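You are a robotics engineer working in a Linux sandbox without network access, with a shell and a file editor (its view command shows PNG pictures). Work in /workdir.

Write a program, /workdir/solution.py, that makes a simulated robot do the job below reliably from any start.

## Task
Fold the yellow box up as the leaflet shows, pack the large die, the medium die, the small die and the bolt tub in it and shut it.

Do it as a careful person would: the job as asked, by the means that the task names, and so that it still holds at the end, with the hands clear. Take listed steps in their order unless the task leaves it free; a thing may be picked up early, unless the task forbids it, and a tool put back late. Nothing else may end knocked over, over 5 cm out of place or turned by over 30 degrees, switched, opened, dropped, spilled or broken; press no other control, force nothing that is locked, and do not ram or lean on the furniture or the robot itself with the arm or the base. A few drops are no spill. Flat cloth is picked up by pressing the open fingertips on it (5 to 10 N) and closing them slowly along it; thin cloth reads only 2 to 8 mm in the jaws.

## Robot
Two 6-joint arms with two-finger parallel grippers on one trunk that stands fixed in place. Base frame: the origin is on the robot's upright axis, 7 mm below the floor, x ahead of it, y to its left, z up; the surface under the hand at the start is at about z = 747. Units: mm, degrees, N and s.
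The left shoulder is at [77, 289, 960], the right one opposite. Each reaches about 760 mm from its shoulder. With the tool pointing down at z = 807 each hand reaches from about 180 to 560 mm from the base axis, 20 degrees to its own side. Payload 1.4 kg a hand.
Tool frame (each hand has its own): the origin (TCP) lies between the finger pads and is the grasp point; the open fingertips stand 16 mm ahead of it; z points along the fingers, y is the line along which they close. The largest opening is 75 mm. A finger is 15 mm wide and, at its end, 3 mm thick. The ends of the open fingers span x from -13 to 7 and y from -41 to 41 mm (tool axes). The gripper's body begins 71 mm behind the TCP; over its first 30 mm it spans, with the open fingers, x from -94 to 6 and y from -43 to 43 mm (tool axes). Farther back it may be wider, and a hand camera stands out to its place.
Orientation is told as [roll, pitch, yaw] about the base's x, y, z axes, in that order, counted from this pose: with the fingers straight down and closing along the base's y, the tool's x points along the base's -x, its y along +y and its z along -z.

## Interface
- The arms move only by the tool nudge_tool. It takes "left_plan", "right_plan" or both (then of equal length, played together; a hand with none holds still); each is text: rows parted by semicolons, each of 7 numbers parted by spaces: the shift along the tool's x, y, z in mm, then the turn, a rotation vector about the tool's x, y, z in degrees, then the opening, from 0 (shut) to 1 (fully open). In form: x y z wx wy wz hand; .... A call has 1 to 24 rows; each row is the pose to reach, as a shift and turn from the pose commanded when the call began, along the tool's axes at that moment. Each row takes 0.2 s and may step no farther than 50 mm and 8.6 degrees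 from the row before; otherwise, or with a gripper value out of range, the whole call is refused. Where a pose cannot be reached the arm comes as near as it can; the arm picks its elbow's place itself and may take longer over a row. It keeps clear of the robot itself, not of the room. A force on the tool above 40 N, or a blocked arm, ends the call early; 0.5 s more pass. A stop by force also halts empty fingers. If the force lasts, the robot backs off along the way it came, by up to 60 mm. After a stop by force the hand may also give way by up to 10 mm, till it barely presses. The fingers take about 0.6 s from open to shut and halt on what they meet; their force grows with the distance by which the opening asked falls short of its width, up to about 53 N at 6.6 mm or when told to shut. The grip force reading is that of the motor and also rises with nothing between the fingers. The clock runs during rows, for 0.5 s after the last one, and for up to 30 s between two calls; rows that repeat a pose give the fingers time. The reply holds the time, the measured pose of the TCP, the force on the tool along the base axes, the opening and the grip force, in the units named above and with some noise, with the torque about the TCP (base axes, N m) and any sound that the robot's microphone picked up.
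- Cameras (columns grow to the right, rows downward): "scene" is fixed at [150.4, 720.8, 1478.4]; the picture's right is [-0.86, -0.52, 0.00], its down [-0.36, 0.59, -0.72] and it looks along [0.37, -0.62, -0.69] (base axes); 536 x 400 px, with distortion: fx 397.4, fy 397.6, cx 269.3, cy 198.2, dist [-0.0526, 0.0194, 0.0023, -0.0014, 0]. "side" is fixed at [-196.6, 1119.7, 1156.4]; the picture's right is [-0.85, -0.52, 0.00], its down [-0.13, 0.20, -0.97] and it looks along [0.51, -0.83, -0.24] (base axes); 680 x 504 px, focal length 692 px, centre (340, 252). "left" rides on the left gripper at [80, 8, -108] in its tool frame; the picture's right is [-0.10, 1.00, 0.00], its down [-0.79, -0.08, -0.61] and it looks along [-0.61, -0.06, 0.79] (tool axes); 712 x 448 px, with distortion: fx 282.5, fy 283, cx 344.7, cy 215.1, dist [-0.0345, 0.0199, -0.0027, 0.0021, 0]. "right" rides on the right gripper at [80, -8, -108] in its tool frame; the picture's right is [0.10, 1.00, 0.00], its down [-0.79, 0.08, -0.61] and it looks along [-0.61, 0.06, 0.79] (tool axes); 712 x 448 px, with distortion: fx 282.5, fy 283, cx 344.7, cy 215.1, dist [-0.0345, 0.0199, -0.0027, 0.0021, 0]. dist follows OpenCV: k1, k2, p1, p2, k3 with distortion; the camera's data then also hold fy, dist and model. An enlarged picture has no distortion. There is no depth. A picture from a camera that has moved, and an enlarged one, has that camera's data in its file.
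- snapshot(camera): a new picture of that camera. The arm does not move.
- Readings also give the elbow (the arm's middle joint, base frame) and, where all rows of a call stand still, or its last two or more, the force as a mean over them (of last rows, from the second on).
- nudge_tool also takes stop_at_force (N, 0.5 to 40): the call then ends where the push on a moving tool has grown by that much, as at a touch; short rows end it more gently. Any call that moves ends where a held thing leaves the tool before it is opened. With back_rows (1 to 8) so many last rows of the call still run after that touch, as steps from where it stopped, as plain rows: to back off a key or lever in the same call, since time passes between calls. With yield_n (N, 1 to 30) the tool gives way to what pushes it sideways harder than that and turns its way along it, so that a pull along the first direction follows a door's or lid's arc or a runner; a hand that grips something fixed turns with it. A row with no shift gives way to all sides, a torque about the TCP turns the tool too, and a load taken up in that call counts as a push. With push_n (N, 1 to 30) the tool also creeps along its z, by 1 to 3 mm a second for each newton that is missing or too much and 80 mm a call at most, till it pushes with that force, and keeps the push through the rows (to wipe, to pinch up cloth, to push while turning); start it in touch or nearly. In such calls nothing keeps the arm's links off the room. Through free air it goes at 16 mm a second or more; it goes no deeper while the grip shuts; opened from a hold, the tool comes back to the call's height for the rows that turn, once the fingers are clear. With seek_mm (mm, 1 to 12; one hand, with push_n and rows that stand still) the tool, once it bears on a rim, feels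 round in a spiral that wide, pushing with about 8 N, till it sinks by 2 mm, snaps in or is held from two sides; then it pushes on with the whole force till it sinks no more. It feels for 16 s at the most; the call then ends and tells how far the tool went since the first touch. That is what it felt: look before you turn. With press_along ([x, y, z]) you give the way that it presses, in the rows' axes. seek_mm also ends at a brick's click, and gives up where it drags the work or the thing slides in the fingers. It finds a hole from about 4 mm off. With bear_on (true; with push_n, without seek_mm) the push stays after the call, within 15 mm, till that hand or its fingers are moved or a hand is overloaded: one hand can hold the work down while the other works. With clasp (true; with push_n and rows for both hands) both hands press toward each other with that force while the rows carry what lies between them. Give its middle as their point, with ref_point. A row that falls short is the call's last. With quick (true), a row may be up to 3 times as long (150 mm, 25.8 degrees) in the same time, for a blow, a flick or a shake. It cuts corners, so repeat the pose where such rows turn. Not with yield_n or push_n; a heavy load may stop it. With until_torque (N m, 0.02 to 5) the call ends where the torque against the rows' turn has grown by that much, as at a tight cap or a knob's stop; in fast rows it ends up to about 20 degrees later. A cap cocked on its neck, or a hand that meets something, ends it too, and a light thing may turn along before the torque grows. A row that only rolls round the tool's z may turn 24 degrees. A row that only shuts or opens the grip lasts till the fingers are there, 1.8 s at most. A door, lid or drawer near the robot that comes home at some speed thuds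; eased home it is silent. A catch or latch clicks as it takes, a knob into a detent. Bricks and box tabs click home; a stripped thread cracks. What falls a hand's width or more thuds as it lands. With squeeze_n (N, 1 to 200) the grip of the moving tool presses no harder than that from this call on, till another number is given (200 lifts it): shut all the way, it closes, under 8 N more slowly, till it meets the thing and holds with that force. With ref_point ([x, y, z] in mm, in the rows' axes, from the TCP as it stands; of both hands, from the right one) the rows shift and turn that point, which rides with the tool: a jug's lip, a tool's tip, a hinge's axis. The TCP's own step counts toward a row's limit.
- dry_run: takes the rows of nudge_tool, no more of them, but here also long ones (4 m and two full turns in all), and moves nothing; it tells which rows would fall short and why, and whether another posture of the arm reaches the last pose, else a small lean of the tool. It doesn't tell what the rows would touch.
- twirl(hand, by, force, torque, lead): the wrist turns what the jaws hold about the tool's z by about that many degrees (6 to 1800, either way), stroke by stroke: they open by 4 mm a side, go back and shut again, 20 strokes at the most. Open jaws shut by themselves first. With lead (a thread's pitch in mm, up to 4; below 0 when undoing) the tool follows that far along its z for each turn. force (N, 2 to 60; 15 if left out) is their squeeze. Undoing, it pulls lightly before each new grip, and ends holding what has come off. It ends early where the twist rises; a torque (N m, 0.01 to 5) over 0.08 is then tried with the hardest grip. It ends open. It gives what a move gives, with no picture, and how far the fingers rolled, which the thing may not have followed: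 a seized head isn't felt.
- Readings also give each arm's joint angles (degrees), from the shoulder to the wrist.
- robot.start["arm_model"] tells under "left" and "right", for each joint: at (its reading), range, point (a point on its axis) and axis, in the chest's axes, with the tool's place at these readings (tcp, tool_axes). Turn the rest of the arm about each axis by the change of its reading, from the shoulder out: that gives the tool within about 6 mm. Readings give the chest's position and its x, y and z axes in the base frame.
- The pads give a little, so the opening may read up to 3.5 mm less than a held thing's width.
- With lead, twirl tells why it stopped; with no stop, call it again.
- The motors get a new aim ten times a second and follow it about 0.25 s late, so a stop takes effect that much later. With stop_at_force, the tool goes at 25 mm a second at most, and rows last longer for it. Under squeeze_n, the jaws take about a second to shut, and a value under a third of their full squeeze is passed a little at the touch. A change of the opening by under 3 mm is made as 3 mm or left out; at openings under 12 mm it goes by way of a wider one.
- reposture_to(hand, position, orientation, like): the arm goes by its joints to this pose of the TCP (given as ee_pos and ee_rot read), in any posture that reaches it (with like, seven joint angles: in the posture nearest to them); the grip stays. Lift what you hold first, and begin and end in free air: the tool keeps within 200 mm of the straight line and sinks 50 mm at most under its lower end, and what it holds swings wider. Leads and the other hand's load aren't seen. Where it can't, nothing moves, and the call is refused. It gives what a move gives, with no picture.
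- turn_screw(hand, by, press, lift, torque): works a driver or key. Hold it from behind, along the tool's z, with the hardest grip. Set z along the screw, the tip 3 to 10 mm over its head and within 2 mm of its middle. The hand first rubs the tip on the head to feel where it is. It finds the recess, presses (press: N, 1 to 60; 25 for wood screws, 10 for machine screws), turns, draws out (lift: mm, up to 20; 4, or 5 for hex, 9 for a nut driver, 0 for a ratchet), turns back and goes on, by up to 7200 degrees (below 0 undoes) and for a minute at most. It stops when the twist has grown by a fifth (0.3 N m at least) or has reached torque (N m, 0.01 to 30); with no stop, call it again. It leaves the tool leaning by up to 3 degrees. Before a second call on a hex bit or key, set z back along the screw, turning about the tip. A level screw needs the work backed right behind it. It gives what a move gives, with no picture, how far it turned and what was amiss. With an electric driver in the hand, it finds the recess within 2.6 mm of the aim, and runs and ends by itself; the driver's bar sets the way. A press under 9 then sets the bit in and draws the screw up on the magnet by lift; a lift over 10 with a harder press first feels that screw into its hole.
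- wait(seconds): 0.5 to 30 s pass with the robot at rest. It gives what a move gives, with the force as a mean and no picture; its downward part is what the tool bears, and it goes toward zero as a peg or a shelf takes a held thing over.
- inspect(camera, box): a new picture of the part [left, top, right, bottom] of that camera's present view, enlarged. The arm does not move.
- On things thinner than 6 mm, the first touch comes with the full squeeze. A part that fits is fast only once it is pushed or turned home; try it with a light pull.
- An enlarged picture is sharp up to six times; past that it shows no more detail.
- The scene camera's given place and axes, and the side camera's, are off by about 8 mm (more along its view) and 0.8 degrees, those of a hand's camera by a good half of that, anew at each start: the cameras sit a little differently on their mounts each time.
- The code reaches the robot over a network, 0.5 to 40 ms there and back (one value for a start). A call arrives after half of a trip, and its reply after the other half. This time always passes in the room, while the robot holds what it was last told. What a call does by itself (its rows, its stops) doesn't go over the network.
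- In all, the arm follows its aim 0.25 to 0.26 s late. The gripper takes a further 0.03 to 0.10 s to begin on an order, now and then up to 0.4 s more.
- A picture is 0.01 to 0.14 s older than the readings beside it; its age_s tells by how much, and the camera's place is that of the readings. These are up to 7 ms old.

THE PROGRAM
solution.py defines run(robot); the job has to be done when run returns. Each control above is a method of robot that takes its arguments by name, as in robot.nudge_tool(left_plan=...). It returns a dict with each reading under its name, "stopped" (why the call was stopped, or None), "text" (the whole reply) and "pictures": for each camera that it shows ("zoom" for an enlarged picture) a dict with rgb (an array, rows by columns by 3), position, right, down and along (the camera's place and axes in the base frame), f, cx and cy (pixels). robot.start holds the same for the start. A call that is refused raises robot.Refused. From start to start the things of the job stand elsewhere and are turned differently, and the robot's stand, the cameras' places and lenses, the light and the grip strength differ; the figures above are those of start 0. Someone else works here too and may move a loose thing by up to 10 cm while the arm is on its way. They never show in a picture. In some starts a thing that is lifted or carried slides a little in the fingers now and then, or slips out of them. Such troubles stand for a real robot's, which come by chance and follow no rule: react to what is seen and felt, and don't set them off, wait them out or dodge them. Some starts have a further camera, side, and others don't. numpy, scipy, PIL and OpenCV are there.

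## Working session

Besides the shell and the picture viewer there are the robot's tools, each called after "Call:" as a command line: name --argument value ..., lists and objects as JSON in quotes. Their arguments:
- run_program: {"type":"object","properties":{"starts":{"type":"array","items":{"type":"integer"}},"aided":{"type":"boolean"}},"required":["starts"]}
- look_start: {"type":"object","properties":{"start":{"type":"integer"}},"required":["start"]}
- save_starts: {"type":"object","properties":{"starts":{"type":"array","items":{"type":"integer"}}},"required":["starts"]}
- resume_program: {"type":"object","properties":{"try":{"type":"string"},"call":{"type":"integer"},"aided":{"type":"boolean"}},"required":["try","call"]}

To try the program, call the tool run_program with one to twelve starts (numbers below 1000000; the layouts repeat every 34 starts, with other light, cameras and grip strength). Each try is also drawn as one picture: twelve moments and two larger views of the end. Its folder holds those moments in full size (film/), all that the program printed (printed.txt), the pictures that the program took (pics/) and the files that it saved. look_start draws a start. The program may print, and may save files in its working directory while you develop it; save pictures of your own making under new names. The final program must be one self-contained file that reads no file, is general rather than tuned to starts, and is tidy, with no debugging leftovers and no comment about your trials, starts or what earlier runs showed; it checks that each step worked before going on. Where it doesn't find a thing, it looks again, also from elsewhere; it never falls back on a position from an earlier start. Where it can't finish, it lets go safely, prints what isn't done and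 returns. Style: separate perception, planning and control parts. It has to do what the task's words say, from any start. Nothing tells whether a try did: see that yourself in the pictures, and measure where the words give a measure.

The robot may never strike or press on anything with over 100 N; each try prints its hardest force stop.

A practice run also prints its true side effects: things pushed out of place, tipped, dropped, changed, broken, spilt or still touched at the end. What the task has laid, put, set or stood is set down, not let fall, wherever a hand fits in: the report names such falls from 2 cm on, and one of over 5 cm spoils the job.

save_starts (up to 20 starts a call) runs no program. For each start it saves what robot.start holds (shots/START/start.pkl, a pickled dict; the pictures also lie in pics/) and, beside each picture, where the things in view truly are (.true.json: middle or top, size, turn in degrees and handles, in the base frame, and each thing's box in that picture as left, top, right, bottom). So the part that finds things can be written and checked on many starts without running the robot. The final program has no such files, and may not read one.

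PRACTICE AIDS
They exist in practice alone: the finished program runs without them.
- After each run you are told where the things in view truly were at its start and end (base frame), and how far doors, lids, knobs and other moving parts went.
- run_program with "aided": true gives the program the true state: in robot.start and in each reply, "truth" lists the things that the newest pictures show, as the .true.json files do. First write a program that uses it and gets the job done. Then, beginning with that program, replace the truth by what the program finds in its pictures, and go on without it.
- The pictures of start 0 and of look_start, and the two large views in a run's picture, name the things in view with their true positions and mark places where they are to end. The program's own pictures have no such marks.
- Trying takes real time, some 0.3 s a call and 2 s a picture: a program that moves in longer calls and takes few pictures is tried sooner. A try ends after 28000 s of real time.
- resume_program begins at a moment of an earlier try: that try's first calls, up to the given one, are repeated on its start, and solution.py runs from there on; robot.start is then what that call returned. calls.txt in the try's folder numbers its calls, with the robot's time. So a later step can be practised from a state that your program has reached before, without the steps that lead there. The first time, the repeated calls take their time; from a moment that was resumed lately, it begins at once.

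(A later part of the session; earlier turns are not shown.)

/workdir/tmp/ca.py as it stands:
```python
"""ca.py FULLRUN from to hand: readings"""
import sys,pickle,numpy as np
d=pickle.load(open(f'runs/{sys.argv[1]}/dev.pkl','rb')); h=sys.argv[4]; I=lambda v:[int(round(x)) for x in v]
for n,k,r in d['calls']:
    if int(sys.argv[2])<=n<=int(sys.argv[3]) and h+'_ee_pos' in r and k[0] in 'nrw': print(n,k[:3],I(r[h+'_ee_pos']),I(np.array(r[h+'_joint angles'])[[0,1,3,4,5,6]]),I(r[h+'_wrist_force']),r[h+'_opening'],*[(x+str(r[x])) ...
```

View /workdir/tmp/m.png

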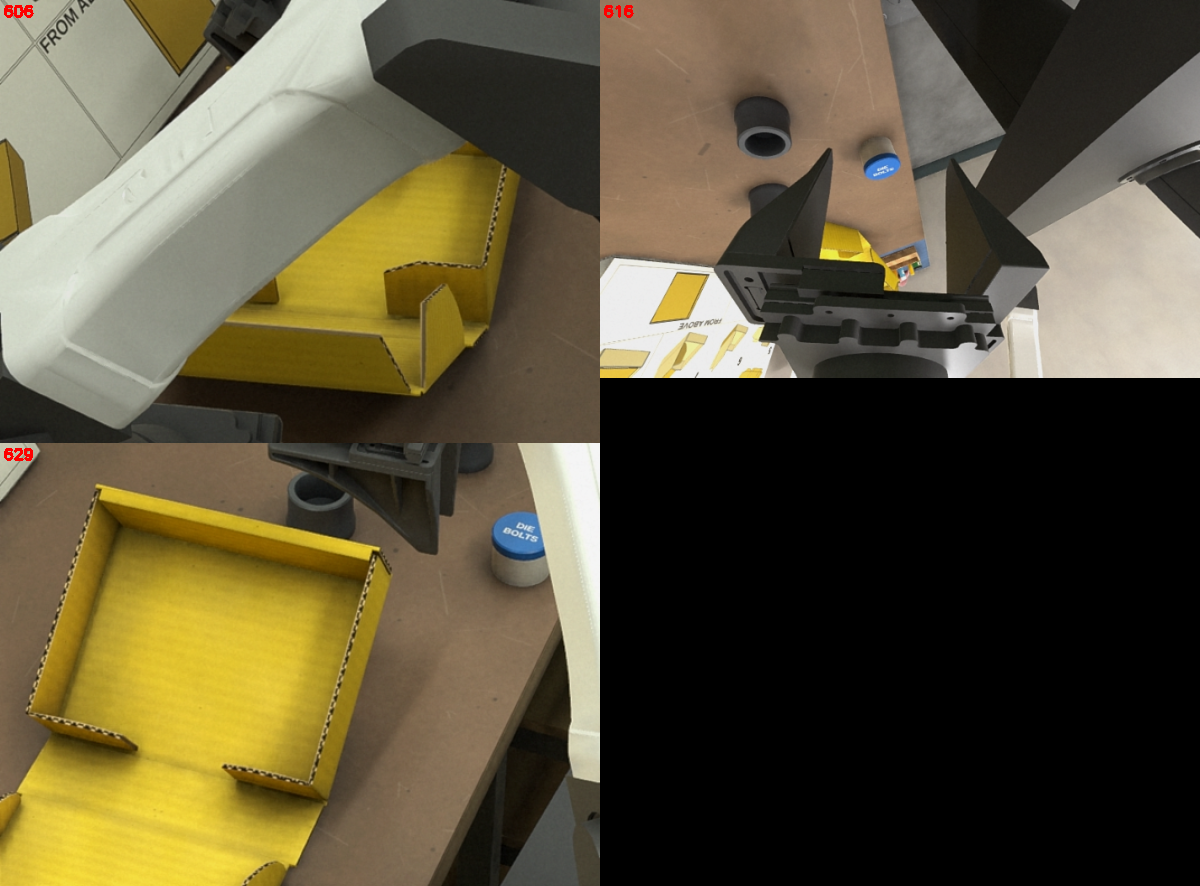

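```bash
cd /workdir; cat src/ways.py
```

```text
LENGTHS = {"near_side": 48.2, "far_side": 48.2, "near_wing": 40.1, "far_wing": 40.1, "flap": 40.0}
FLOOR_HALF, WALL, TOP, INNER, LID = 71.5, 48.1, 6.8, 46.3, 133.1
PIN_FORCE = 22.0
FLAT, STEEP = 5.0, 50.0
SLANTS = (0, -10, 10, -20, 20)
EAR_GOALS = {"front": 160.0, "back": 174.0}


class Way:
    """A way for an arm to do a move: tool poses in the box frame that it has to reach, and places that it presses on."""

    def __init__(self, arm, keys=(), opening=JAWS, cost=0.0, presses=((0, 0, 0),), **details):
        self.arm, self.keys, self.opening, self.cost, self.presses = arm, np.array(keys), opening, cost, np.array(presses)
        self.__dict__.update(details)


class Hinge:
    """The plane across a crease, with places as (outward, up) from the crease, and a hand whose jaws close in it."""

    def __init__(self, name, along, flip, slant, box=Box(np.eye(4))):
        parent, point, axis, _ = PANELS[name]
        axis = np.array([*axis, 0.0])
        axes = np.array([np.cross([0, 0, 1], axis), -axis, [0, 0, 1]]).T
        self.frame = box.panels[parent] @ pose(axes, [*point, CARD / 2] + np.abs(axis) * along)
        self.name, self.along, self.flip, self.slant = name, along, flip, slant

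    def on(self, box):
        return Hinge(self.name, self.along, self.flip, self.slant, box)

    def hand(self, place, lean, outward=0.0):
        """The tool pose that leans inward so much and has the point so far outward of its fingertips' middle at a place."""
        closing = np.array([cosd(lean), 0, sind(lean)])
        y, z = self.flip * closing, rot(closing, self.slant) @ [closing[2], 0, -closing[0]]
        tips = np.array([place[0], 0, place[1] + 6 * abs(sind(self.slant))]) - outward * closing
        return self.frame @ poses_of(np.array([np.cross(y, z), y, z]).T, tips)

    def step(self, place, lean, width, finger=0, force=(0, 0), bearing=None, jaws=None, speed=None):
        """A waypoint with the inner (-1) or outer (1) fingertip at a place; that one, or the bearing one, exerts a force."""
        at = TIP + [0, self.flip * (finger if bearing is None else bearing) * width / 2, 0]
        return Step(self.hand(place, lean, finger * width / 2), width if jaws is None else jaws,
                    self.frame[:3, :3] @ [force[0], 0, force[1]], speed, at)

    def point(self, outward):
        return apply(self.frame, (outward, 0, 0))

    def place_of(self, arm, finger=0):
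        """Where a fingertip is, and the hand's lean."""
        T = inv(self.frame) @ arm.pose
        place = apply(T, TIP + [0, self.flip * finger * arm.opening / 2, 0])
        return place[[0, 2]], np.degrees(np.arctan2(self.flip * T[2, 1], self.flip * T[0, 1]))


def hinges(name, alongs, slants):
    """The hinges at these places along a crease, the first being the best, each with its cost."""
    return [(Hinge(name, along, flip, slant), abs(along - alongs[0]) / 100 + (slant / 15) ** 2)
            for along, flip, slant in product(alongs, (1, -1), slants)]


class Move:
    """The ways to do one move, and where the other hand may pin the box meanwhile, with the shapes that the box takes."""

    def __init__(self, ways, pins=None, shapes=({},)):
        self.ways, self.pins, self.shapes = ways, pins, shapes


def pins_at(places):
    """All tool poses, with their costs, that put shut fingers on the flat card at one of these places (x, y, cost)."""
    places = np.array(places, float)
    tips = np.c_[places[:, :2], np.full(len(places), CARD)] + np.abs(ATTITUDES[::2, None, 2, :1]) * [0, 0, 6]
    return Way(None, poses_of(ATTITUDES[::2, None], tips).reshape(-1, 4, 4), 0, ((TILTS[::2, None] / 30) ** 2 + places[:, 2]).ravel())


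def scraping(box, way, touched, wanted=18):
    """Cost of the hand's coming near standing panels other than those that it is to touch."""
    hand = hand_balls(way.opening, way.arm.hand)
    return shortfall(box.clearance((placed(box.pose @ way.keys, hand[:, :3]), hand[:, 3]), touched).min(), wanted, 6)


def foothold_for(name, angle):
    """How far inside its crease a fingertip stands while the other one takes a panel that stands at this angle."""
    length = LENGTHS[name]
    return min(24 if angle < FLAT else length + 5, JAWS - length * cosd(angle) - CARD / 2 - 7.5)


def bending(arms, name, steepest):
    """Ways to bend a panel that stands at up to this angle; a low one may be begun with less lean where the reach is short."""
    ways, alongs = [], (200, 184, 216) if "wing" in name else (0, -40, 40)
    for (hinge, cost), arm, lean in product(hinges(name, alongs, SLANTS), arms, (35, 28) if steepest <= STEEP else [35]):
        keys = [((-20, 50), 0, -37), ((-20, 0), -7, -37), ((-20, 0), lean, -30), ((-foothold_for(name, steepest), 0), lean, -30)]
        ways.append(Way(arm, [hinge.hand(*key) for key in keys], JAWS, cost + 35 - lean,
                        [hinge.point(-20), hinge.point(LENGTHS[name] + 4)], hinge=hinge, lean=lean))
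    return Move(ways)


def springs_back_to(angle):
    return 0.61 * angle - 8


def ear_grip(name, side, angle, heading, flip):
    """The tool pose in the box frame with the jaws round an ear from above; they may be turned farther than the ear."""
    wall = PANELS[name][0]
    across, along = np.sign(PANELS[wall][1][0]), np.sign(PANELS[name][1][1])
    x, z = np.array([0, flip * along, 0]), np.array([-across, 0, 0])
    ear, jaws = panel_poses({wall: side, name: angle})[name], panel_poses({wall: 89, name: max(angle, heading)})[name]
    return poses_of(jaws[:3, :3] @ np.array([x, np.cross(z, x), z]).T, apply(ear, (across * 114.5, along * 109, CARD / 2)),
                    TIP - [3, 0, 0])


@cache
def ear_turning(arms, name, start, goal):
    ways = []
    for flip, lead in product((1, -1), (0, 24, 48)):
        first = ear_grip(name, 76, start, start + lead, flip)
        keys = [above(first, 45), first] + [ear_grip(name, 89, angle, 0, flip) for angle in np.arange(goal, start + lead, -24)]
        ways += [Way(arm, keys, 20, (lead / 40) ** 2, flip=flip, lead=lead, goal=goal) for arm in arms]
    return Move(ways, pins_at([(x, y, 0) for x in (-55, 0, 55) for y in (-152, 0, 160, 225)]))


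def ear_plans(arms, name, start):
    """An ear is turned in one go, or in two with a new grip between them."""
    start, last = 8 * round(start / 8), EAR_GOALS[name.split("_")[1]]
    return [[ear_turning(arms, name, start, last)]] + [
        [ear_turning(arms, name, start, goal), ear_turning(arms, name, springs_back_to(goal), last)]
        for goal in (102, 126, 150) if springs_back_to(goal) > start + 12]


FRONT_PINS = pins_at([(x, y, cost) for x in (-45, 0, 45) for y, cost in ((15, 0), (42, 0.4), (100, 6))] + [(0, 58, 1.2)])


def front_raising(arm):
    keys = [(place, -12, 12) for place in ((112, 50), (115, -12), (75, -30), (-14, 84), (80, 85))] + [((52, 25), -10)]
    return Move([Way(arm, [hinge.hand(*key) for key in keys], 24, cost, [hinge.point(0), hinge.point(105)], hinge=hinge)
                 for hinge, cost in hinges("front", (0, -15, 15), SLANTS)], FRONT_PINS)


def top_creasing(arm):
    keys = [((27, 92), -10, -33), ((27, 24), -10, -33), ((34, 10), 3, -6)]
    return Move([Way(arm, [hinge.hand(*key) for key in keys], 66, cost, hinge=hinge)
                 for hinge, cost in hinges("front", (0, -15, 15), SLANTS)], FRONT_PINS, [{"front": 60}])


def front_rolling(arm):
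    keys = [((72, 42), -25, -19), ((86, 78), -25, -19), ((-30, 55), -15, -19), ((-9, 14), -16), ((-8, 14), 2), ((-3, 80), 0)]
    return Move([Way(arm, [hinge.hand(*key) for key in keys], 50, 2 * cost, hinge=hinge)
                 for hinge, cost in hinges("front", (0, -20, 20), SLANTS)], FRONT_PINS, [{"front": 90, "top": 70}])


def flap_grip(hinge, lean, box, back, height=22):
    """The tool pose that holds the flap by its faces, at first with this lean, with the back wall raised so far."""
    flap, jaws = (np.interp(back, (0, 30, 62), (first, 48, 37)) for first in (box.folds["flap"], 90 + lean))
    return hinge.on(box.folded({"back": back})).hand(height * ray(flap), jaws - 90)


def lid_lifting(arms):
    box, keys = Box(np.eye(4), {"flap": 52}), ((0, 60), (0, 22), (30, 22), (62, 22), (25, 70))
    ways = [Way(arm, [flap_grip(hinge, lean, box, *key) for key in keys], 30, cost + (32 + lean) / 9, hinge=hinge, lean=lean)
            for (hinge, cost), arm, lean in product(hinges("flap", (0, -40, 40), (0, -12, 12, -24, 24)), arms, (-32, -14))]
    return Move(ways, pins_at([(x, y, 0) for x in (-45, 0, 45) for y in (-35, -10)]), [{"back": 62, "lid": 20}])


def under_lid(back, lid, along):
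    """The place on the lid's outer face so far from its crease, seen from the back wall's crease."""
    return WALL * ray(back) + along * ray(back + lid) - CARD / 2 * ray(back + lid + 90)


def lid_pushing(arm):
    keys = [(215, 95), (205, 38), under_lid(16, 0, 108), under_lid(55, 15, 110), under_lid(90, 25, 105)]
    ways = [Way(arm, [hinge.hand(key, -40) for key in keys], 0, cost, hinge=hinge)
            for hinge, cost in hinges("back", (0, -35, 35), (0, -12, 12, -24, 24))]
    return Move(ways, pins_at([(x, y, 0) for x in (-45, 0, 45) for y in (-35, -22, -10)]), [{"back": 84, "lid": lid} for lid in (0, 25)])


def lid_lowering(arm):
    keys = [((175, 85), -40), ((185, 140), -40), (under_lid(70, 15, 105), -40), (under_lid(90, 66, 95), -35), (under_lid(90, 92, 100), -35)]
    return Move([Way(arm, [hinge.hand(*key) for key in keys], 0, cost, hinge=hinge)
                 for hinge, cost in hinges("back", (0, -25, 25), (0, -12, 12, -24, 24))])


def flap_tucking(arm):
    return Move([Way(arm, [hinge.hand(place, -40) for place in ((58, 100), (-22, 72), (-14, 56))], 0, cost, hinge=hinge)
                 for hinge, cost in hinges("front", (0, -25, 25), (0, -12, 12, -24, 24))])


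HAND_CORNERS = np.array([[80, 0, -120, 17], [-80, -40, -65, 18], [-80, 40, -65, 18], [-10, -50, -50, 12], [-10, 50, -50, 12],
                         [0, -38, 12, 4], [0, 38, 12, 4], [-43, 0, -175, 28]], float)
OUTER_HALF = (88.0, 73.0)


def carrying(arms, box):
    """Ways to take the box elsewhere by a standing wall."""
    ways = []
    walls = ["front"] if box.folds["front"] > 80 else []
    for name in walls + [side for side in ("near_side", "far_side") if box.folds[side] > STEEP]:
        wall = box.folds[name]
        for (hinge, cost), arm in product(hinges(name, (0, -35, 35), (0, -15, 15, -30, 30)), arms):
            keys = [hinge.hand(height * ray(wall) - [3.4 * (name == "front"), 0], max(wall - 90, -22)) for height in (24, 70)]
            ways.append(Way(arm, keys, 35, cost / 2))
            ways[-1].cost += scraping(box, ways[-1], [*carried_by(name), "near_front_ear", "far_front_ear"] if name == "front" else [name])
    return Move(ways)


def placed(poses, points):
    """These points as each of the poses carries them."""
    return np.asarray(points) @ np.swapaxes(poses[..., :3, :3], -1, -2) + poses[..., None, :3, 3]


def rough_cost(room, arm, poses):
    """Cost of tool poses, with only the hand's corners checked for room."""
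    corners = placed(poses, HAND_CORNERS[:, :3]), HAND_CORNERS[:, 3]
    return strain(arm, arm.angles(poses)) + shortfall(trunk_clearance(corners), 24, 10) + shortfall(room.clearance(corners), 16, 7)


def are_near(box_poses, T):
    return np.linalg.norm(box_poses[:, :3, 3] - T[:3, 3], axis=1) + 1.5 * np.abs(yaw_of(box_poses) - yaw_of(T)) < 32


def hemming(room, box_poses):
    """Cost of poses in which the box's walls leave the fingers no room round an item."""
    cost = np.zeros(len(box_poses))
    for item in room.items:
        local = np.abs(turned(np.swapaxes(box_poses[:, :3, :3], 1, 2), item.place - box_poses[:, :3, 3]))
        cost += shortfall(np.abs((local[:, :2] - OUTER_HALF).max(1)) - item.radius, 30, 10)
    return cost


class Estimates:
    """Quick estimates of what the ways to do a move cost with the box at each of many poses."""

    def __init__(self, room, box_poses):
        self.room, self.box_poses, self.known = room, box_poses, {}
        self.of_place = 3 * sum(are_near(box_poses, T) for T in room.setbacks) + hemming(room, box_poses)

    def of_pose(self, arm, key):
        label = (arm.hand, key.round(2).tobytes())
        if label not in self.known:
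            self.known[label] = rough_cost(self.room, arm, self.box_poses @ key)
        return self.known[label]

    def of_way(self, way):
        overhang = np.minimum(shortfall(self.room.support(placed(self.box_poses, way.presses)), 28, 7), [60, 4][:len(way.presses)])
        return way.cost + np.max([self.of_pose(way.arm, key) for key in way.keys], 0) + overhang.sum(1) + self.of_place

    def of_move(self, move):
        return np.array([self.of_way(way) for way in move.ways])

    def of_task(self, plans):
        return np.min([sum(self.of_move(move).min(0) + 0.3 for move in plan) for plan in plans], 0)


def best_pin(room, box, move, way, arm):
    """The way in which an arm best pins the box while the other works that way."""
    poses = move.pins.keys
    q = arm.angles(box.pose @ poses)
    cost = move.pins.cost + shortfall(room.support(apply(box.pose, tip_of(poses))), 25, 8)
    hovers = box.pose @ poses @ pose(p=(0, 0, -60))
    cost += np.maximum(rough_cost(room, arm, box.pose @ poses), rough_cost(room, arm, hovers))
    work = way.arm.angles(box.pose @ way.keys)
    kept = np.argsort(cost)[:1200]
    kept = kept[cost[kept] < cost.min() + 12]
    (centres, radii), (work_centres, work_radii) = arm_balls(arm, q[kept], 0), arm_balls(way.arm, work, way.opening)
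    gaps = clearance((centres[:, ::3], radii[::3]), (work_centres[:, ::3], work_radii[::3]))
    cost[kept] += shortfall(room.clearance((centres, radii)), 16, 7)
    for shape in move.shapes:
        cost[kept] += shortfall(box.folded(shape).clearance((centres[:, :68:2], radii[:68:2])), 19, 6)
    kept = kept[np.argsort(cost[kept] + shortfall(gaps, 85, 25))[:40]]
    cost = cost[kept] + shortfall(arm_clearance(arm, q[kept], 0, way.arm, work, way.opening), 62, 20)
    pressing = np.array([angles + arm.give(angles, np.eye(6)[2] * -PIN_FORCE) for angles in q[kept]])
    cost += shortfall(trunk_clearance(arm_balls(arm, pressing, 0, as_read=True)), 24, 8)
    return Way(arm, [poses[kept[cost.argmin()]]], 0, cost.min())


def best_way(room, box, move, arms):
    """The way in which a move is best done with the box where it lies, the other hand's pin if any, and the cost."""
    rough = Estimates(room, box.pose[None]).of_move(move)[:, 0]
    best = (None, None, np.inf)
    for k in np.argsort(rough)[:5]:
        way, pin = move.ways[k], None
        cost = rough[k] + crowding(room, way.arm, way.arm.angles(box.pose @ way.keys), way.opening).max()
        if move.pins and cost < min(best[2] - 1, 100):
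            pin = best_pin(room, box, move, way, arms[way.arm is arms[0]])
            cost += pin.cost
        if cost < best[2] and (pin or not move.pins):
            best = (way, pin, cost)
    return best


def best_start(room, box, plans, arms):
    """Of the plans for a task, the way and the pin for the first move of the cheapest, and that plan's cost."""
    estimates, best = Estimates(room, box.pose[None]), (None, None, np.inf)
    for rough, k in sorted((estimates.of_task([plan])[0], k) for k, plan in enumerate(plans)):
        if rough < min(best[2] - 1, 100):
            found = [best_way(room, box, move, arms) for move in plans[k]]
            best = min(best, (*found[0][:2], sum(cost + 0.3 for _, _, cost in found)), key=lambda option: option[2])
    return best


def berths(room, box):
    """Poses to which the box can be slid past the things on the table, and where the table bears it."""
    start = np.array([*box.pose[:3, 3], yaw_of(box.pose)])
    ends = np.array(list(product(range(310, 540, 15), range(-60, 330, 20), [start[2]], range(-40, 61, 10))))
    body = apply(inv(box.pose), box.points())[::7]
    bearing = np.array([(0, 0, 0), (0, -60, 0), (30, 170, 0), (70, body[:, 1].min(), 0), (60, body[:, 1].max(), 0)])
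    gap_now, support_now = room.distance(apply(box.pose, body)).min(), room.support(apply(box.pose, bearing))
    for share in (1, 0.75, 0.5, 0.25):
        poses = np.array([level_pose(*place) for place in start + share * (ends - start)]).reshape(-1, 4, 4)
        free = room.distance(placed(poses, body)).min(1) >= min(16, gap_now - 3 + 12 * share)
        ends = ends[free & (room.support(placed(poses, bearing)) >= np.minimum([50, 26, 16, 0, 0], support_now - 6)).all(1)]
    return np.array([level_pose(*place) for place in [start, *ends]])


def best_berth(room, box, arms, open_tasks, later_tasks, limit):
    """Where to take the box so that an open task, and as many others as can be, are in reach: pose and way, or None."""
    carry = carrying(arms, box)
    if not carry.ways:
        return None
    poses = berths(room, box)
    estimates = Estimates(room, poses)
    carries = estimates.of_move(carry) - estimates.of_place
    carries = carries + carries[:, :1]
    now = np.array([estimates.of_task(plans) for plans in open_tasks])
    total = carries.min(0) / 2 + 2 * np.minimum(now, limit + 3).sum(0) + np.linalg.norm(poses[:, :3, 3] - box.pose[:3, 3], axis=1) / 200
    total += sum(np.minimum(estimates.of_task(plans), limit + 3) for plans in later_tasks) / 2
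    total += shortfall(room.support(poses[:, :3, 3]), 72, 16)
    total[(now.min(0) > 0.7 * limit) | (carries.min(0) > 2 * limit)] = np.inf
    for _ in range(40):
        k = total.argmin()
        if np.isinf(total[k]):
            return None
        if any(best_start(room, box.moved(poses[k]), open_tasks[j], arms)[2] < 0.8 * limit for j in np.argsort(now[:, k])[:2]):
            return carry.ways[carries[:, k].argmin()], poses[k]
        total[are_near(poses, poses[k])] = np.inf
    return None


def item_in_the_way(room, box, arms, open_tasks, limit):
    """The item nearest to the box of the fewest that have to go for an open task to come in reach, or None."""
    items = sorted((item for item in room.items if item.shifts < 2),
                   key=lambda item: (item.shifts, np.linalg.norm(box.points() - item.place, axis=1).min()))
    cleared = copy(room)
    for gone in [[item] for item in items] + [items[:count] for count in range(2, len(items) + 1)]:
        cleared.items = [item for item in room.items if item not in gone]
        if (any(best_start(cleared, box, plans, arms)[2] < limit for plans in open_tasks)
                or best_berth(cleared, box, arms, open_tasks, [], limit)):
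            return gone[0]
    return None


GRIP_TILTS = np.r_[-62, -58, -54, -50:51:10, 54, 58, 62]
GRIP_ROOM, OVER_WALL = 26.0, 56.0
APPROACH, OUT_OF_REACH = pose(p=(0, 0, -52)), 450.0
CORNERS = np.array([(x, y, CARD) for y in (28, -22) for x in (37, -37)])


def grips_round(place):
    """Tool poses, by tilt and heading, that hold an item at a place. The flatter ones hold it higher up and by the very tips."""
    attitudes = np.array([[rot("z", heading) @ rot("y", tilt) @ TOOL_DOWN for heading in range(0, 360, 10)] for tilt in GRIP_TILTS])
    stretch = np.maximum(np.abs(GRIP_TILTS) - 50, 0)
    return np.array([poses_of(R, place + [0, 0, 19 + more / 2], (-2, 0, 6 + more / 3)) for R, more in zip(attitudes, stretch)])


def grips_at(room, box, arm, item, place, play):
    """The grips for an item at a place, with the jaws so much wider than it, and their costs. They should leave reach to spare."""
    poses = grips_round(place)
    q = arm.angles(poses)
    centres, radii = balls = arm_balls(arm, q, 2 * item.radius + play)
    cost = strain(arm, q) + strain(arm, arm.angles(poses @ APPROACH)) + (GRIP_TILTS[:, None] / 20) ** 2
    cost += 12 * sum(arm.slack(arm.angles(poses @ pose(p=(0, 0, spare)))) < 3 for spare in (5, 10, 15))
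    cost += shortfall(trunk_clearance(balls), 24, 10) + shortfall((centres[..., 2] - radii)[..., radii > 7].min(-1) - room.level, 18, 7)
    cost += 60 * (box.clearance(arm_balls(arm, q, 2 * item.radius)) < 1)
    return poses, cost + shortfall(np.minimum(room.clearance(balls, item), box.clearance(balls)), 12, 5)


def doubts(box, arm, item, grips):
    """Cost of grips that come with the card between the hand's camera and the item, or are like those that have failed."""
    cameras = (grips @ APPROACH @ arm.mount)[..., :3, 3]
    screened = (card_met(np.array(list(box.panels.values())), item.place + [0, 0, 10], cameras.reshape(-1, 3)) < 0).any(1)
    failed = sum((grips * way.keys[0])[..., :3, :3].sum((-1, -2)) > 1 + 2 * cosd(18) for way in item.failures if way.arm is arm)
    return 25 * screened.reshape(cameras.shape[:-1]) + 3.0 ** failed - 1


def best_transfer(room, box, arms, item, places):
    """The best way to take an item to one of the places; its keys are the tool poses at the item and at the place.

    The right hand is preferred, as the left one has to reach over the lid."""
    options = []
    for arm in arms:
        grips, grip_costs = grips_at(room, box, arm, item, item.place, GRIP_ROOM)
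        grip_costs += doubts(box, arm, item, grips)
        for rank, place in enumerate(places):
            releases, costs = grips_at(room, box, arm, item, place, 10)
            costs += strain(arm, arm.angles(above(releases, OVER_WALL)))
            total = grip_costs.min(1) + costs.min(1) + rank + 3 * (arm.hand == "left")
            tilt = total.argmin()
            keys = grips[tilt, grip_costs[tilt].argmin()], releases[tilt, costs[tilt].argmin()]
            options.append(Way(arm, keys, min(2 * item.radius + GRIP_ROOM, JAWS), total[tilt], place=place))
    if not options:
        raise GiveUp(f"there is no free place for the {item.name}")
    return min(options, key=lambda way: way.cost)


def free_corners(room, box, item):
    """The places in the box that have room for an item: its corners or, failing those, the roomiest other place."""
    corners = apply(box.pose, CORNERS)
    others = apply(box.pose, square(48, 4) * [1, 0.6, 1] + [0, 2, CARD])
    corners = corners[room.distance(corners, item) > item.radius + 2]
    return corners if len(corners) else others[[room.distance(others, item).argmax()]]


def free_places(room, box, arm, item):
    """Places on the table, the handiest for an arm first, with room round them."""
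    places = room.places(40)[::7]
    from_box = cKDTree(box.points()[:, :2]).query(places[:, :2])[0]
    places = places[(room.distance(places + [0, 0, 10], item) > 55) & (from_box > 75)]
    return places[np.argsort(np.linalg.norm(places - arm.chain.points[0] - [380, 0, 0], axis=1))[:24:3]]


def stowing(arm, corner):
    """Ways to stand an item in a corner of the open box."""
    box = Box(np.eye(4), {**dict.fromkeys(NAMES[1:], 90), "back": 42, "lid": 8, "flap": 55})
    ways = []
    for tilt, grips in zip(GRIP_TILTS, grips_round(corner)):
        for T in grips[::3] if tilt in (-20, 0, 20) else ():
            ways.append(Way(arm, [T, above(T, OVER_WALL)], 52, (tilt / 20) ** 2))
            ways[-1].cost += scraping(box, ways[-1], [], 12)
    return Move([way for way in ways if way.cost < 5])
```

```bash
cd /workdir; python tmp/ca.py 163_start706 600 617 right; echo; python tmp/ca.py 163_start706 600 617 left; cat src/bench.py
```

```text
600 nud [497, 170, 769] [44, 72, 49, 18, 84, 25] [2, 0, 24] 0.0 
601 nud [497, 170, 769] [44, 72, 49, 18, 84, 25] [1, 0, 23] 0.0 
602 nud [497, 170, 769] [44, 72, 49, 18, 84, 25] [2, 1, 24] 0.0 
604 nud [497, 170, 769] [44, 72, 49, 18, 84, 25] [0, 0, 25] 0.0 
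607 nud [480, 143, 830] [43, 55, 68, 14, 84, 24] [5, 7, -2] 0.0 
608 nud [480, 143, 829] [43, 55, 68, 14, 84, 24] [5, 6, -1] 0.0 
609 nud [246, -401, 956] [-25, -8, 117, 67, 88, -26] [5, 0, 1] 75.0 
611 nud [398, -58, 846] [42, 31, 97, 37, 116, 39] [-3, -4, 0] 75.0 
613 nud [565, -110, 856] [19, 40, 86, 22, 98, 61] [-6, -2, 1] 75.0 
615 nud [293, -155, 843] [20, 16, 121, 46, 59, -57] [4, 0, -2] 75.0 
617 nud [245, -401, 956] [-25, -8, 117, 67, 88, -26] [1, 0, -2] 75.0 

600 nud [332, 426, 848] [-41, 35, 100, 62, 54, -24] [0, -1, 2] 0.0 
601 nud [394, 271, 906] [-14, 19, 108, 46, 51, 11] [-1, 3, -3] 0.0 
602 nud [420, 203, 908] [-3, 20, 107, 37, 54, 25] [-5, 2, 1] 0.0 
604 nud [335, 419, 871] [-40, 32, 99, 65, 53, -24] [-4, -4, 0] 0.0 
607 nud [334, 419, 871] [-40, 32, 99, 65, 53, -24] [-3, -5, 0] 0.0 
608 nud [383, 403, 957] [-16, 24, 80, 75, 90, -14] [2, 0, -2] 75.0 
609 nud [383, 403, 957] [-16, 24, 80, 75, 90, -14] [2, 1, -2] 75.0 
611 nud [383, 403, 957] [-16, 24, 80, 75, 90, -14] [3, 1, -1] 75.0 
613 nud [383, 403, 957] [-16, 24, 80, 75, 90, -14] [2, 0, -1] 75.0 
615 nud [383, 403, 957] [-16, 24, 80, 75, 90, -14] [2, 0, -2] 75.0 
617 nud [383, 403, 957] [-16, 24, 80, 75, 90, -14] [2, 2, 0] 75.0 
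SEARCH_RADIUS = 830.0


def visits(place, foci):
    """How often a place has been looked at."""
    return sum(np.linalg.norm(place - focus) < 30 for focus in foci)


class Eyes:
    """Takes pictures, with each camera where the calibration puts it and the arms masked."""

    def __init__(self, rig):
        self.rig = rig
        self.fixed = {name: picture for name, picture in rig.robot.start["pictures"].items() if name in ("scene", "side")}
        self.gains = {name: white_balance(View(picture), rig.arms) for name, picture in rig.robot.start["pictures"].items()}
        self.corrections = dict.fromkeys(sorted(self.fixed), np.eye(4))

    def masked(self, view):
        for arm in self.rig.arms:
            centres, radii = arm_balls(arm, arm.q, arm.opening)
            view.hide(centres, radii + 8)
        return view

    def from_hand(self, arm):
        view = View(self.rig.robot.snapshot(camera=arm.hand)["pictures"][arm.hand], self.gains[arm.hand])
        arm.q = arm.chain.ik(view.pose @ inv(arm.stated_mount))
        view.pose, view.spread = arm.pose @ arm.mount, np.repeat([0.4, 1.5], 3)
        return self.masked(view)

    def from_room(self, camera, points=None):
        """A fixed camera's view, enlarged round the points if some are given."""
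        if points is None:
            view = View(self.rig.robot.snapshot(camera=camera)["pictures"][camera], self.gains[camera])
        else:
            whole = View(self.fixed[camera])
            whole.pose = self.corrections[camera] @ whole.pose
            pixels, size = whole.project(points), np.array([whole.width, whole.height])
            corners = np.r_[np.clip(pixels.min(0) - 14, 0, size - 60), np.clip(pixels.max(0) + 14, 60, size)]
            view = View(self.rig.robot.inspect(camera=camera, box=[int(v) for v in corners])["pictures"]["zoom"], self.gains[camera])
        view.pose = self.corrections[camera] @ view.pose
        return self.masked(view)

    def from_around(self, points):
        return [self.from_room(camera, points) for camera in self.corrections]


class Bench:
    """The robot with what it knows of the room and the box: it looks, and takes the hands about without collisions."""

    def __init__(self, robot):
        self.rig = Rig(robot)
        self.eyes = Eyes(self.rig)
        self.room = self.box = None
        self.rests, self.pinning = {}, None

    def other(self, arm):
        return self.rig.right if arm is self.rig.left else self.rig.left

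    def travel(self, arm, goal, width=None, weight=0.0):
        """Takes a hand, and what it holds if that has a weight (N), through free air to a pose."""
        grip = arm.grip if width is None else width / JAWS
        if arm.solve(goal)[1] > 6:
            raise Hindered(f"the {arm.hand} hand does not reach its place")
        rows, lack = route(self.room, self.box, arm, self.other(arm), goal, max(arm.opening, grip * JAWS), 15 * (weight > 0))
        if lack > 14:
            raise Hindered(f"the {arm.hand} hand has no free way")
        grips = np.linspace(arm.grip, grip, len(rows) + 1)[1:]
        self.rig.play({arm: [(q, g, np.eye(6)[2] * weight) for q, g in zip(rows, grips)]}, **({} if weight else {"squeeze_n": 200}))
        if not arm.anchored and not weight:
            self.rig.anchor(arm, rows[-1])

    def park(self, arm):
        if arm.hand in self.rests and gap(arm.aim, self.rests[arm.hand])[0] > 30:
            self.travel(arm, self.rests[arm.hand], JAWS)

    def make_way(self, arm, poses):
        """Parks the other arm if it is in the way of these poses."""
        other, poses = self.other(arm), np.concatenate([poses, above(poses, 70)])
        if arm_clearance(other, other.q_aim, other.opening, arm, arm.angles(poses), JAWS) < 110:
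            self.park(other)

    def pin(self, way):
        """Presses the box to the table with shut fingers."""
        arm, T = way.arm, self.box.pose @ way.keys[0]
        self.make_way(arm, T[None])
        self.travel(arm, T @ pose(p=(0, 0, -60)), 0)
        self.rig.go({arm: T @ pose(p=(0, 0, -12))}, 120)
        self.rig.settle(arm, tolerance=3)
        self.pinning = arm
        self.rig.go({arm: [T, Step(T, force=(0, 0, -PIN_FORCE))]}, 25)
        excess = arm.force[2] - PIN_FORCE
        arm.gauge()
        if excess > 8:
            self.rig.go({arm: Step(T, force=(0, 0, excess / 4 - PIN_FORCE))})

    def unpin(self):
        if self.pinning:
            arm, self.pinning = self.pinning, None
            self.rig.go({arm: [arm.aim, above(arm.aim, 8), above(arm.aim, 8) @ pose(p=(0, 0, -60))]}, 120)

    def let_go(self):
        """Opens the jaws a little and lifts both hands clear of whatever they touch."""
        for arm in sorted(self.rig.arms, key=lambda arm: arm is self.pinning):
            grip = min(arm.opening + 16, JAWS) / JAWS
            with suppress(Hindered):
                self.rig.play({arm: [(arm.q, grip, np.zeros(6))] * 3}, squeeze_n=200)
            for away in (0, 30, 60):
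                with suppress(Hindered):
                    start = pose(p=(away, arm.side * away, 25 + away)) @ arm.pose
                    rows = np.linspace(arm.q, raised(arm, start, self.box.pose[2, 3] + 125), 3 if away else 8)[1:]
                    self.rig.play({arm: [(q, grip, np.zeros(6)) for q in rows]})
                    break
        self.pinning = None

    def glance(self, arms=(), loose=None):
        """Finds the box's place and folds anew with the fixed cameras and those of these hands. Gives the views."""
        views = [self.eyes.from_hand(arm) for arm in arms] + self.eyes.from_around(self.box.points())
        if is_seen(found := track_box(self.box, views, loose or {}), views):
            self.box = found
        return views

    def observe(self, arms, loose):
        """Finds what a move has made of the loose creases; if a glance shows too little, looks from elsewhere."""
        expected, views = self.box, self.glance(arms, loose)
        if not is_seen(self.box, views, BOX_SURE) or any(is_missing(self.box, views, name) for name in list(loose)[-1:]):
            self.box = expected.moved(self.box.pose)
            self.examine(loose, views)

    def examine(self, loose=None, views=()):
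        """Looks the box over with each hand's camera in turn, and again from other places till they show it."""
        self.unpin()
        views = list(views)
        for rank in (0, 9, 33):
            for arm in self.rig.arms:
                self.park(self.other(arm))
                views.append(self.look_at(arm, self.box.points()[::23], rank))
            views += self.eyes.from_around(self.box.points())
            found = review_folds(track_box(self.box, views, loose or {}), views, LOCKED if self.rig.clicked else [])
            if is_seen(found, views):
                self.box = found
                return
            self.park(self.rig.right)
            self.box, views = search_place(self.box, views + [self.eyes.from_room(camera) for camera in self.eyes.corrections]), []
        raise GiveUp("the box is not to be seen on the table")

    def look_at(self, arm, points, rank=0):
        """A view of some points from a good place for the hand's camera; a higher rank gives a less good one."""
        postures = lookouts(self.room, self.box, arm, self.other(arm), points)
        for q in np.roll(postures, -rank, 0)[:80:20]:
            with suppress(Hindered):
                self.travel(arm, arm.pose_at(q), JAWS)
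                return self.eyes.from_hand(arm)
        raise Hindered(f"the {arm.hand} hand has no place to look from")

    def find(self):
        """Finds the items anew. As one may be moved while it is sought, a search that fails is begun again with new pictures."""
        places = self.room.places(-60)
        places = places[np.linalg.norm(places - self.rig.right.chain.points[0], axis=1) < SEARCH_RADIUS]
        places[:, 2] += CARD * (panel_at(apply(inv(self.box.pose), places)[:, :2]) == 0)
        for rank, looks in ((0, 6), (4, 7), (8, 16)):
            if not (missing := self.search(places, looks, rank)):
                return
        raise GiveUp("the " + " and the ".join(item.name for item in missing) + " cannot be found")

    def search(self, places, looks, rank):
        """The right hand looks where the items were, where they seem to be, and at the rest of the table. Gives those not found."""
        items, unseen, close, foci = self.room.items, places[self.room.support(places) > 0][::23], [], []
        former = {item: item.place for item in items if item.place is not None}
        for arm in self.rig.arms:
            self.park(arm)
        far = self.eyes.from_around(unseen)
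        while True:
            found = find_items(items, places, far + close, self.box)
            missing = [item for item in items
                       if item not in found or item_scores(item, found[item][None], close, self.box, 3)[0] < ITEM_SEEN]
            over = not missing or len(close) == looks
            for item in items:
                item.place = former.get(item) if over and item in missing else found.get(item, former.get(item))
            if over:
                return missing
            for mistaken in (found[item] for item in missing if item in found and visits(found[item], foci) > 2):
                places = places[np.linalg.norm(places - mistaken, axis=1) > 25]
            guesses = [known[item] for known in (former, found) for item in missing if item in known and visits(known[item], foci) < 3]
            focus = unseen[unseen[:, 1].argmin()] + [0, 80, 0]
            if guesses and len(close) % 3 < 2:
                focus = min(guesses, key=lambda guess: visits(guess, foci))
            close.append(self.look_at(self.rig.right, focus + square(40, 40), rank + 12 * visits(focus, foci)))
            foci.append(focus)
            distances = np.linalg.norm(unseen - focus, axis=1)
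            left = (distances > 90) & ~(close[-1].sees(unseen) & (distances < 250))
            unseen = unseen[left] if left.any() else unseen

    def look_round(self, arm, sightings):
        """Calibrates an arm and its camera by looking at the flat blank from many sides; gives the views."""
        self.park(self.other(arm))
        postures = lookouts(self.room, self.box, arm, self.other(arm), self.box.points()[::23])
        views, close_ups = [], []
        for choice in (postures, postures[1::3], postures[2::3]):
            for q in spread_out(choice, 7, arm.q):
                with suppress(Hindered):
                    self.travel(arm, arm.chain.fk(q), JAWS)
                close_ups.append(View(self.rig.robot.inspect(camera=arm.hand, box=FINGERTIP_WINDOW)["pictures"]["zoom"]))
                view = self.eyes.from_hand(arm)
                if locate_camera(view, self.box, [4.0, 25.0]):
                    views.append(view)
                    sightings.append((arm, arm.q, inv(self.box.pose) @ view.pose))
                    self.box = Box(calibrate_arms(sightings, self.box.pose)[0])
            if len(views) >= 5 and calibrate_mount(arm, close_ups):
                self.box = Box(calibrate_arms(sightings, self.box.pose)[0])
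                return views
        raise GiveUp(f"the {arm.hand} hand's camera does not find the flat box")

    def chart(self, views):
        """Maps the table from these views, and picks the places where the arms rest."""
        self.room = map_room(views, self.box)
        places = [np.array(self.eyes.fixed[camera]["position"]) for camera in self.eyes.corrections]
        self.rests = {arm.hand: resting_pose(self.room, self.box, arm, places) for arm in self.rig.arms}

    def survey(self):
        """Finds the flat blank, calibrates the arms and the cameras on it, and maps the table."""
        rig, eyes = self.rig, self.eyes
        scene = eyes.masked(View(eyes.fixed["scene"], eyes.gains["scene"]))
        self.box = fit_box(Box(search_blank(scene, ROUGH_LEVEL)[0]), [scene], (12, 8, 5, 4), 20, {})[0]
        self.chart([scene])
        for arm in rig.arms:
            rig.anchor(arm)
        sightings, views = [], []
        for arm in rig.arms:
            views += self.look_round(arm, sightings)
        self.park(rig.right)
        for view, sighting in zip(views, sightings):
            view.pose = self.box.pose @ sighting[2]
        for camera in list(eyes.corrections):
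            view = eyes.from_room(camera, self.box.points())
            stated = view.pose
            if locate_camera(view, self.box, [1.0, 8.0]):
                eyes.corrections[camera] = view.pose @ inv(stated)
                views.append(eyes.from_room(camera))
            else:
                del eyes.corrections[camera]
        self.chart(views)
        self.room.items = [Item(name) for name in ITEM_PROFILES]
        self.find()
```

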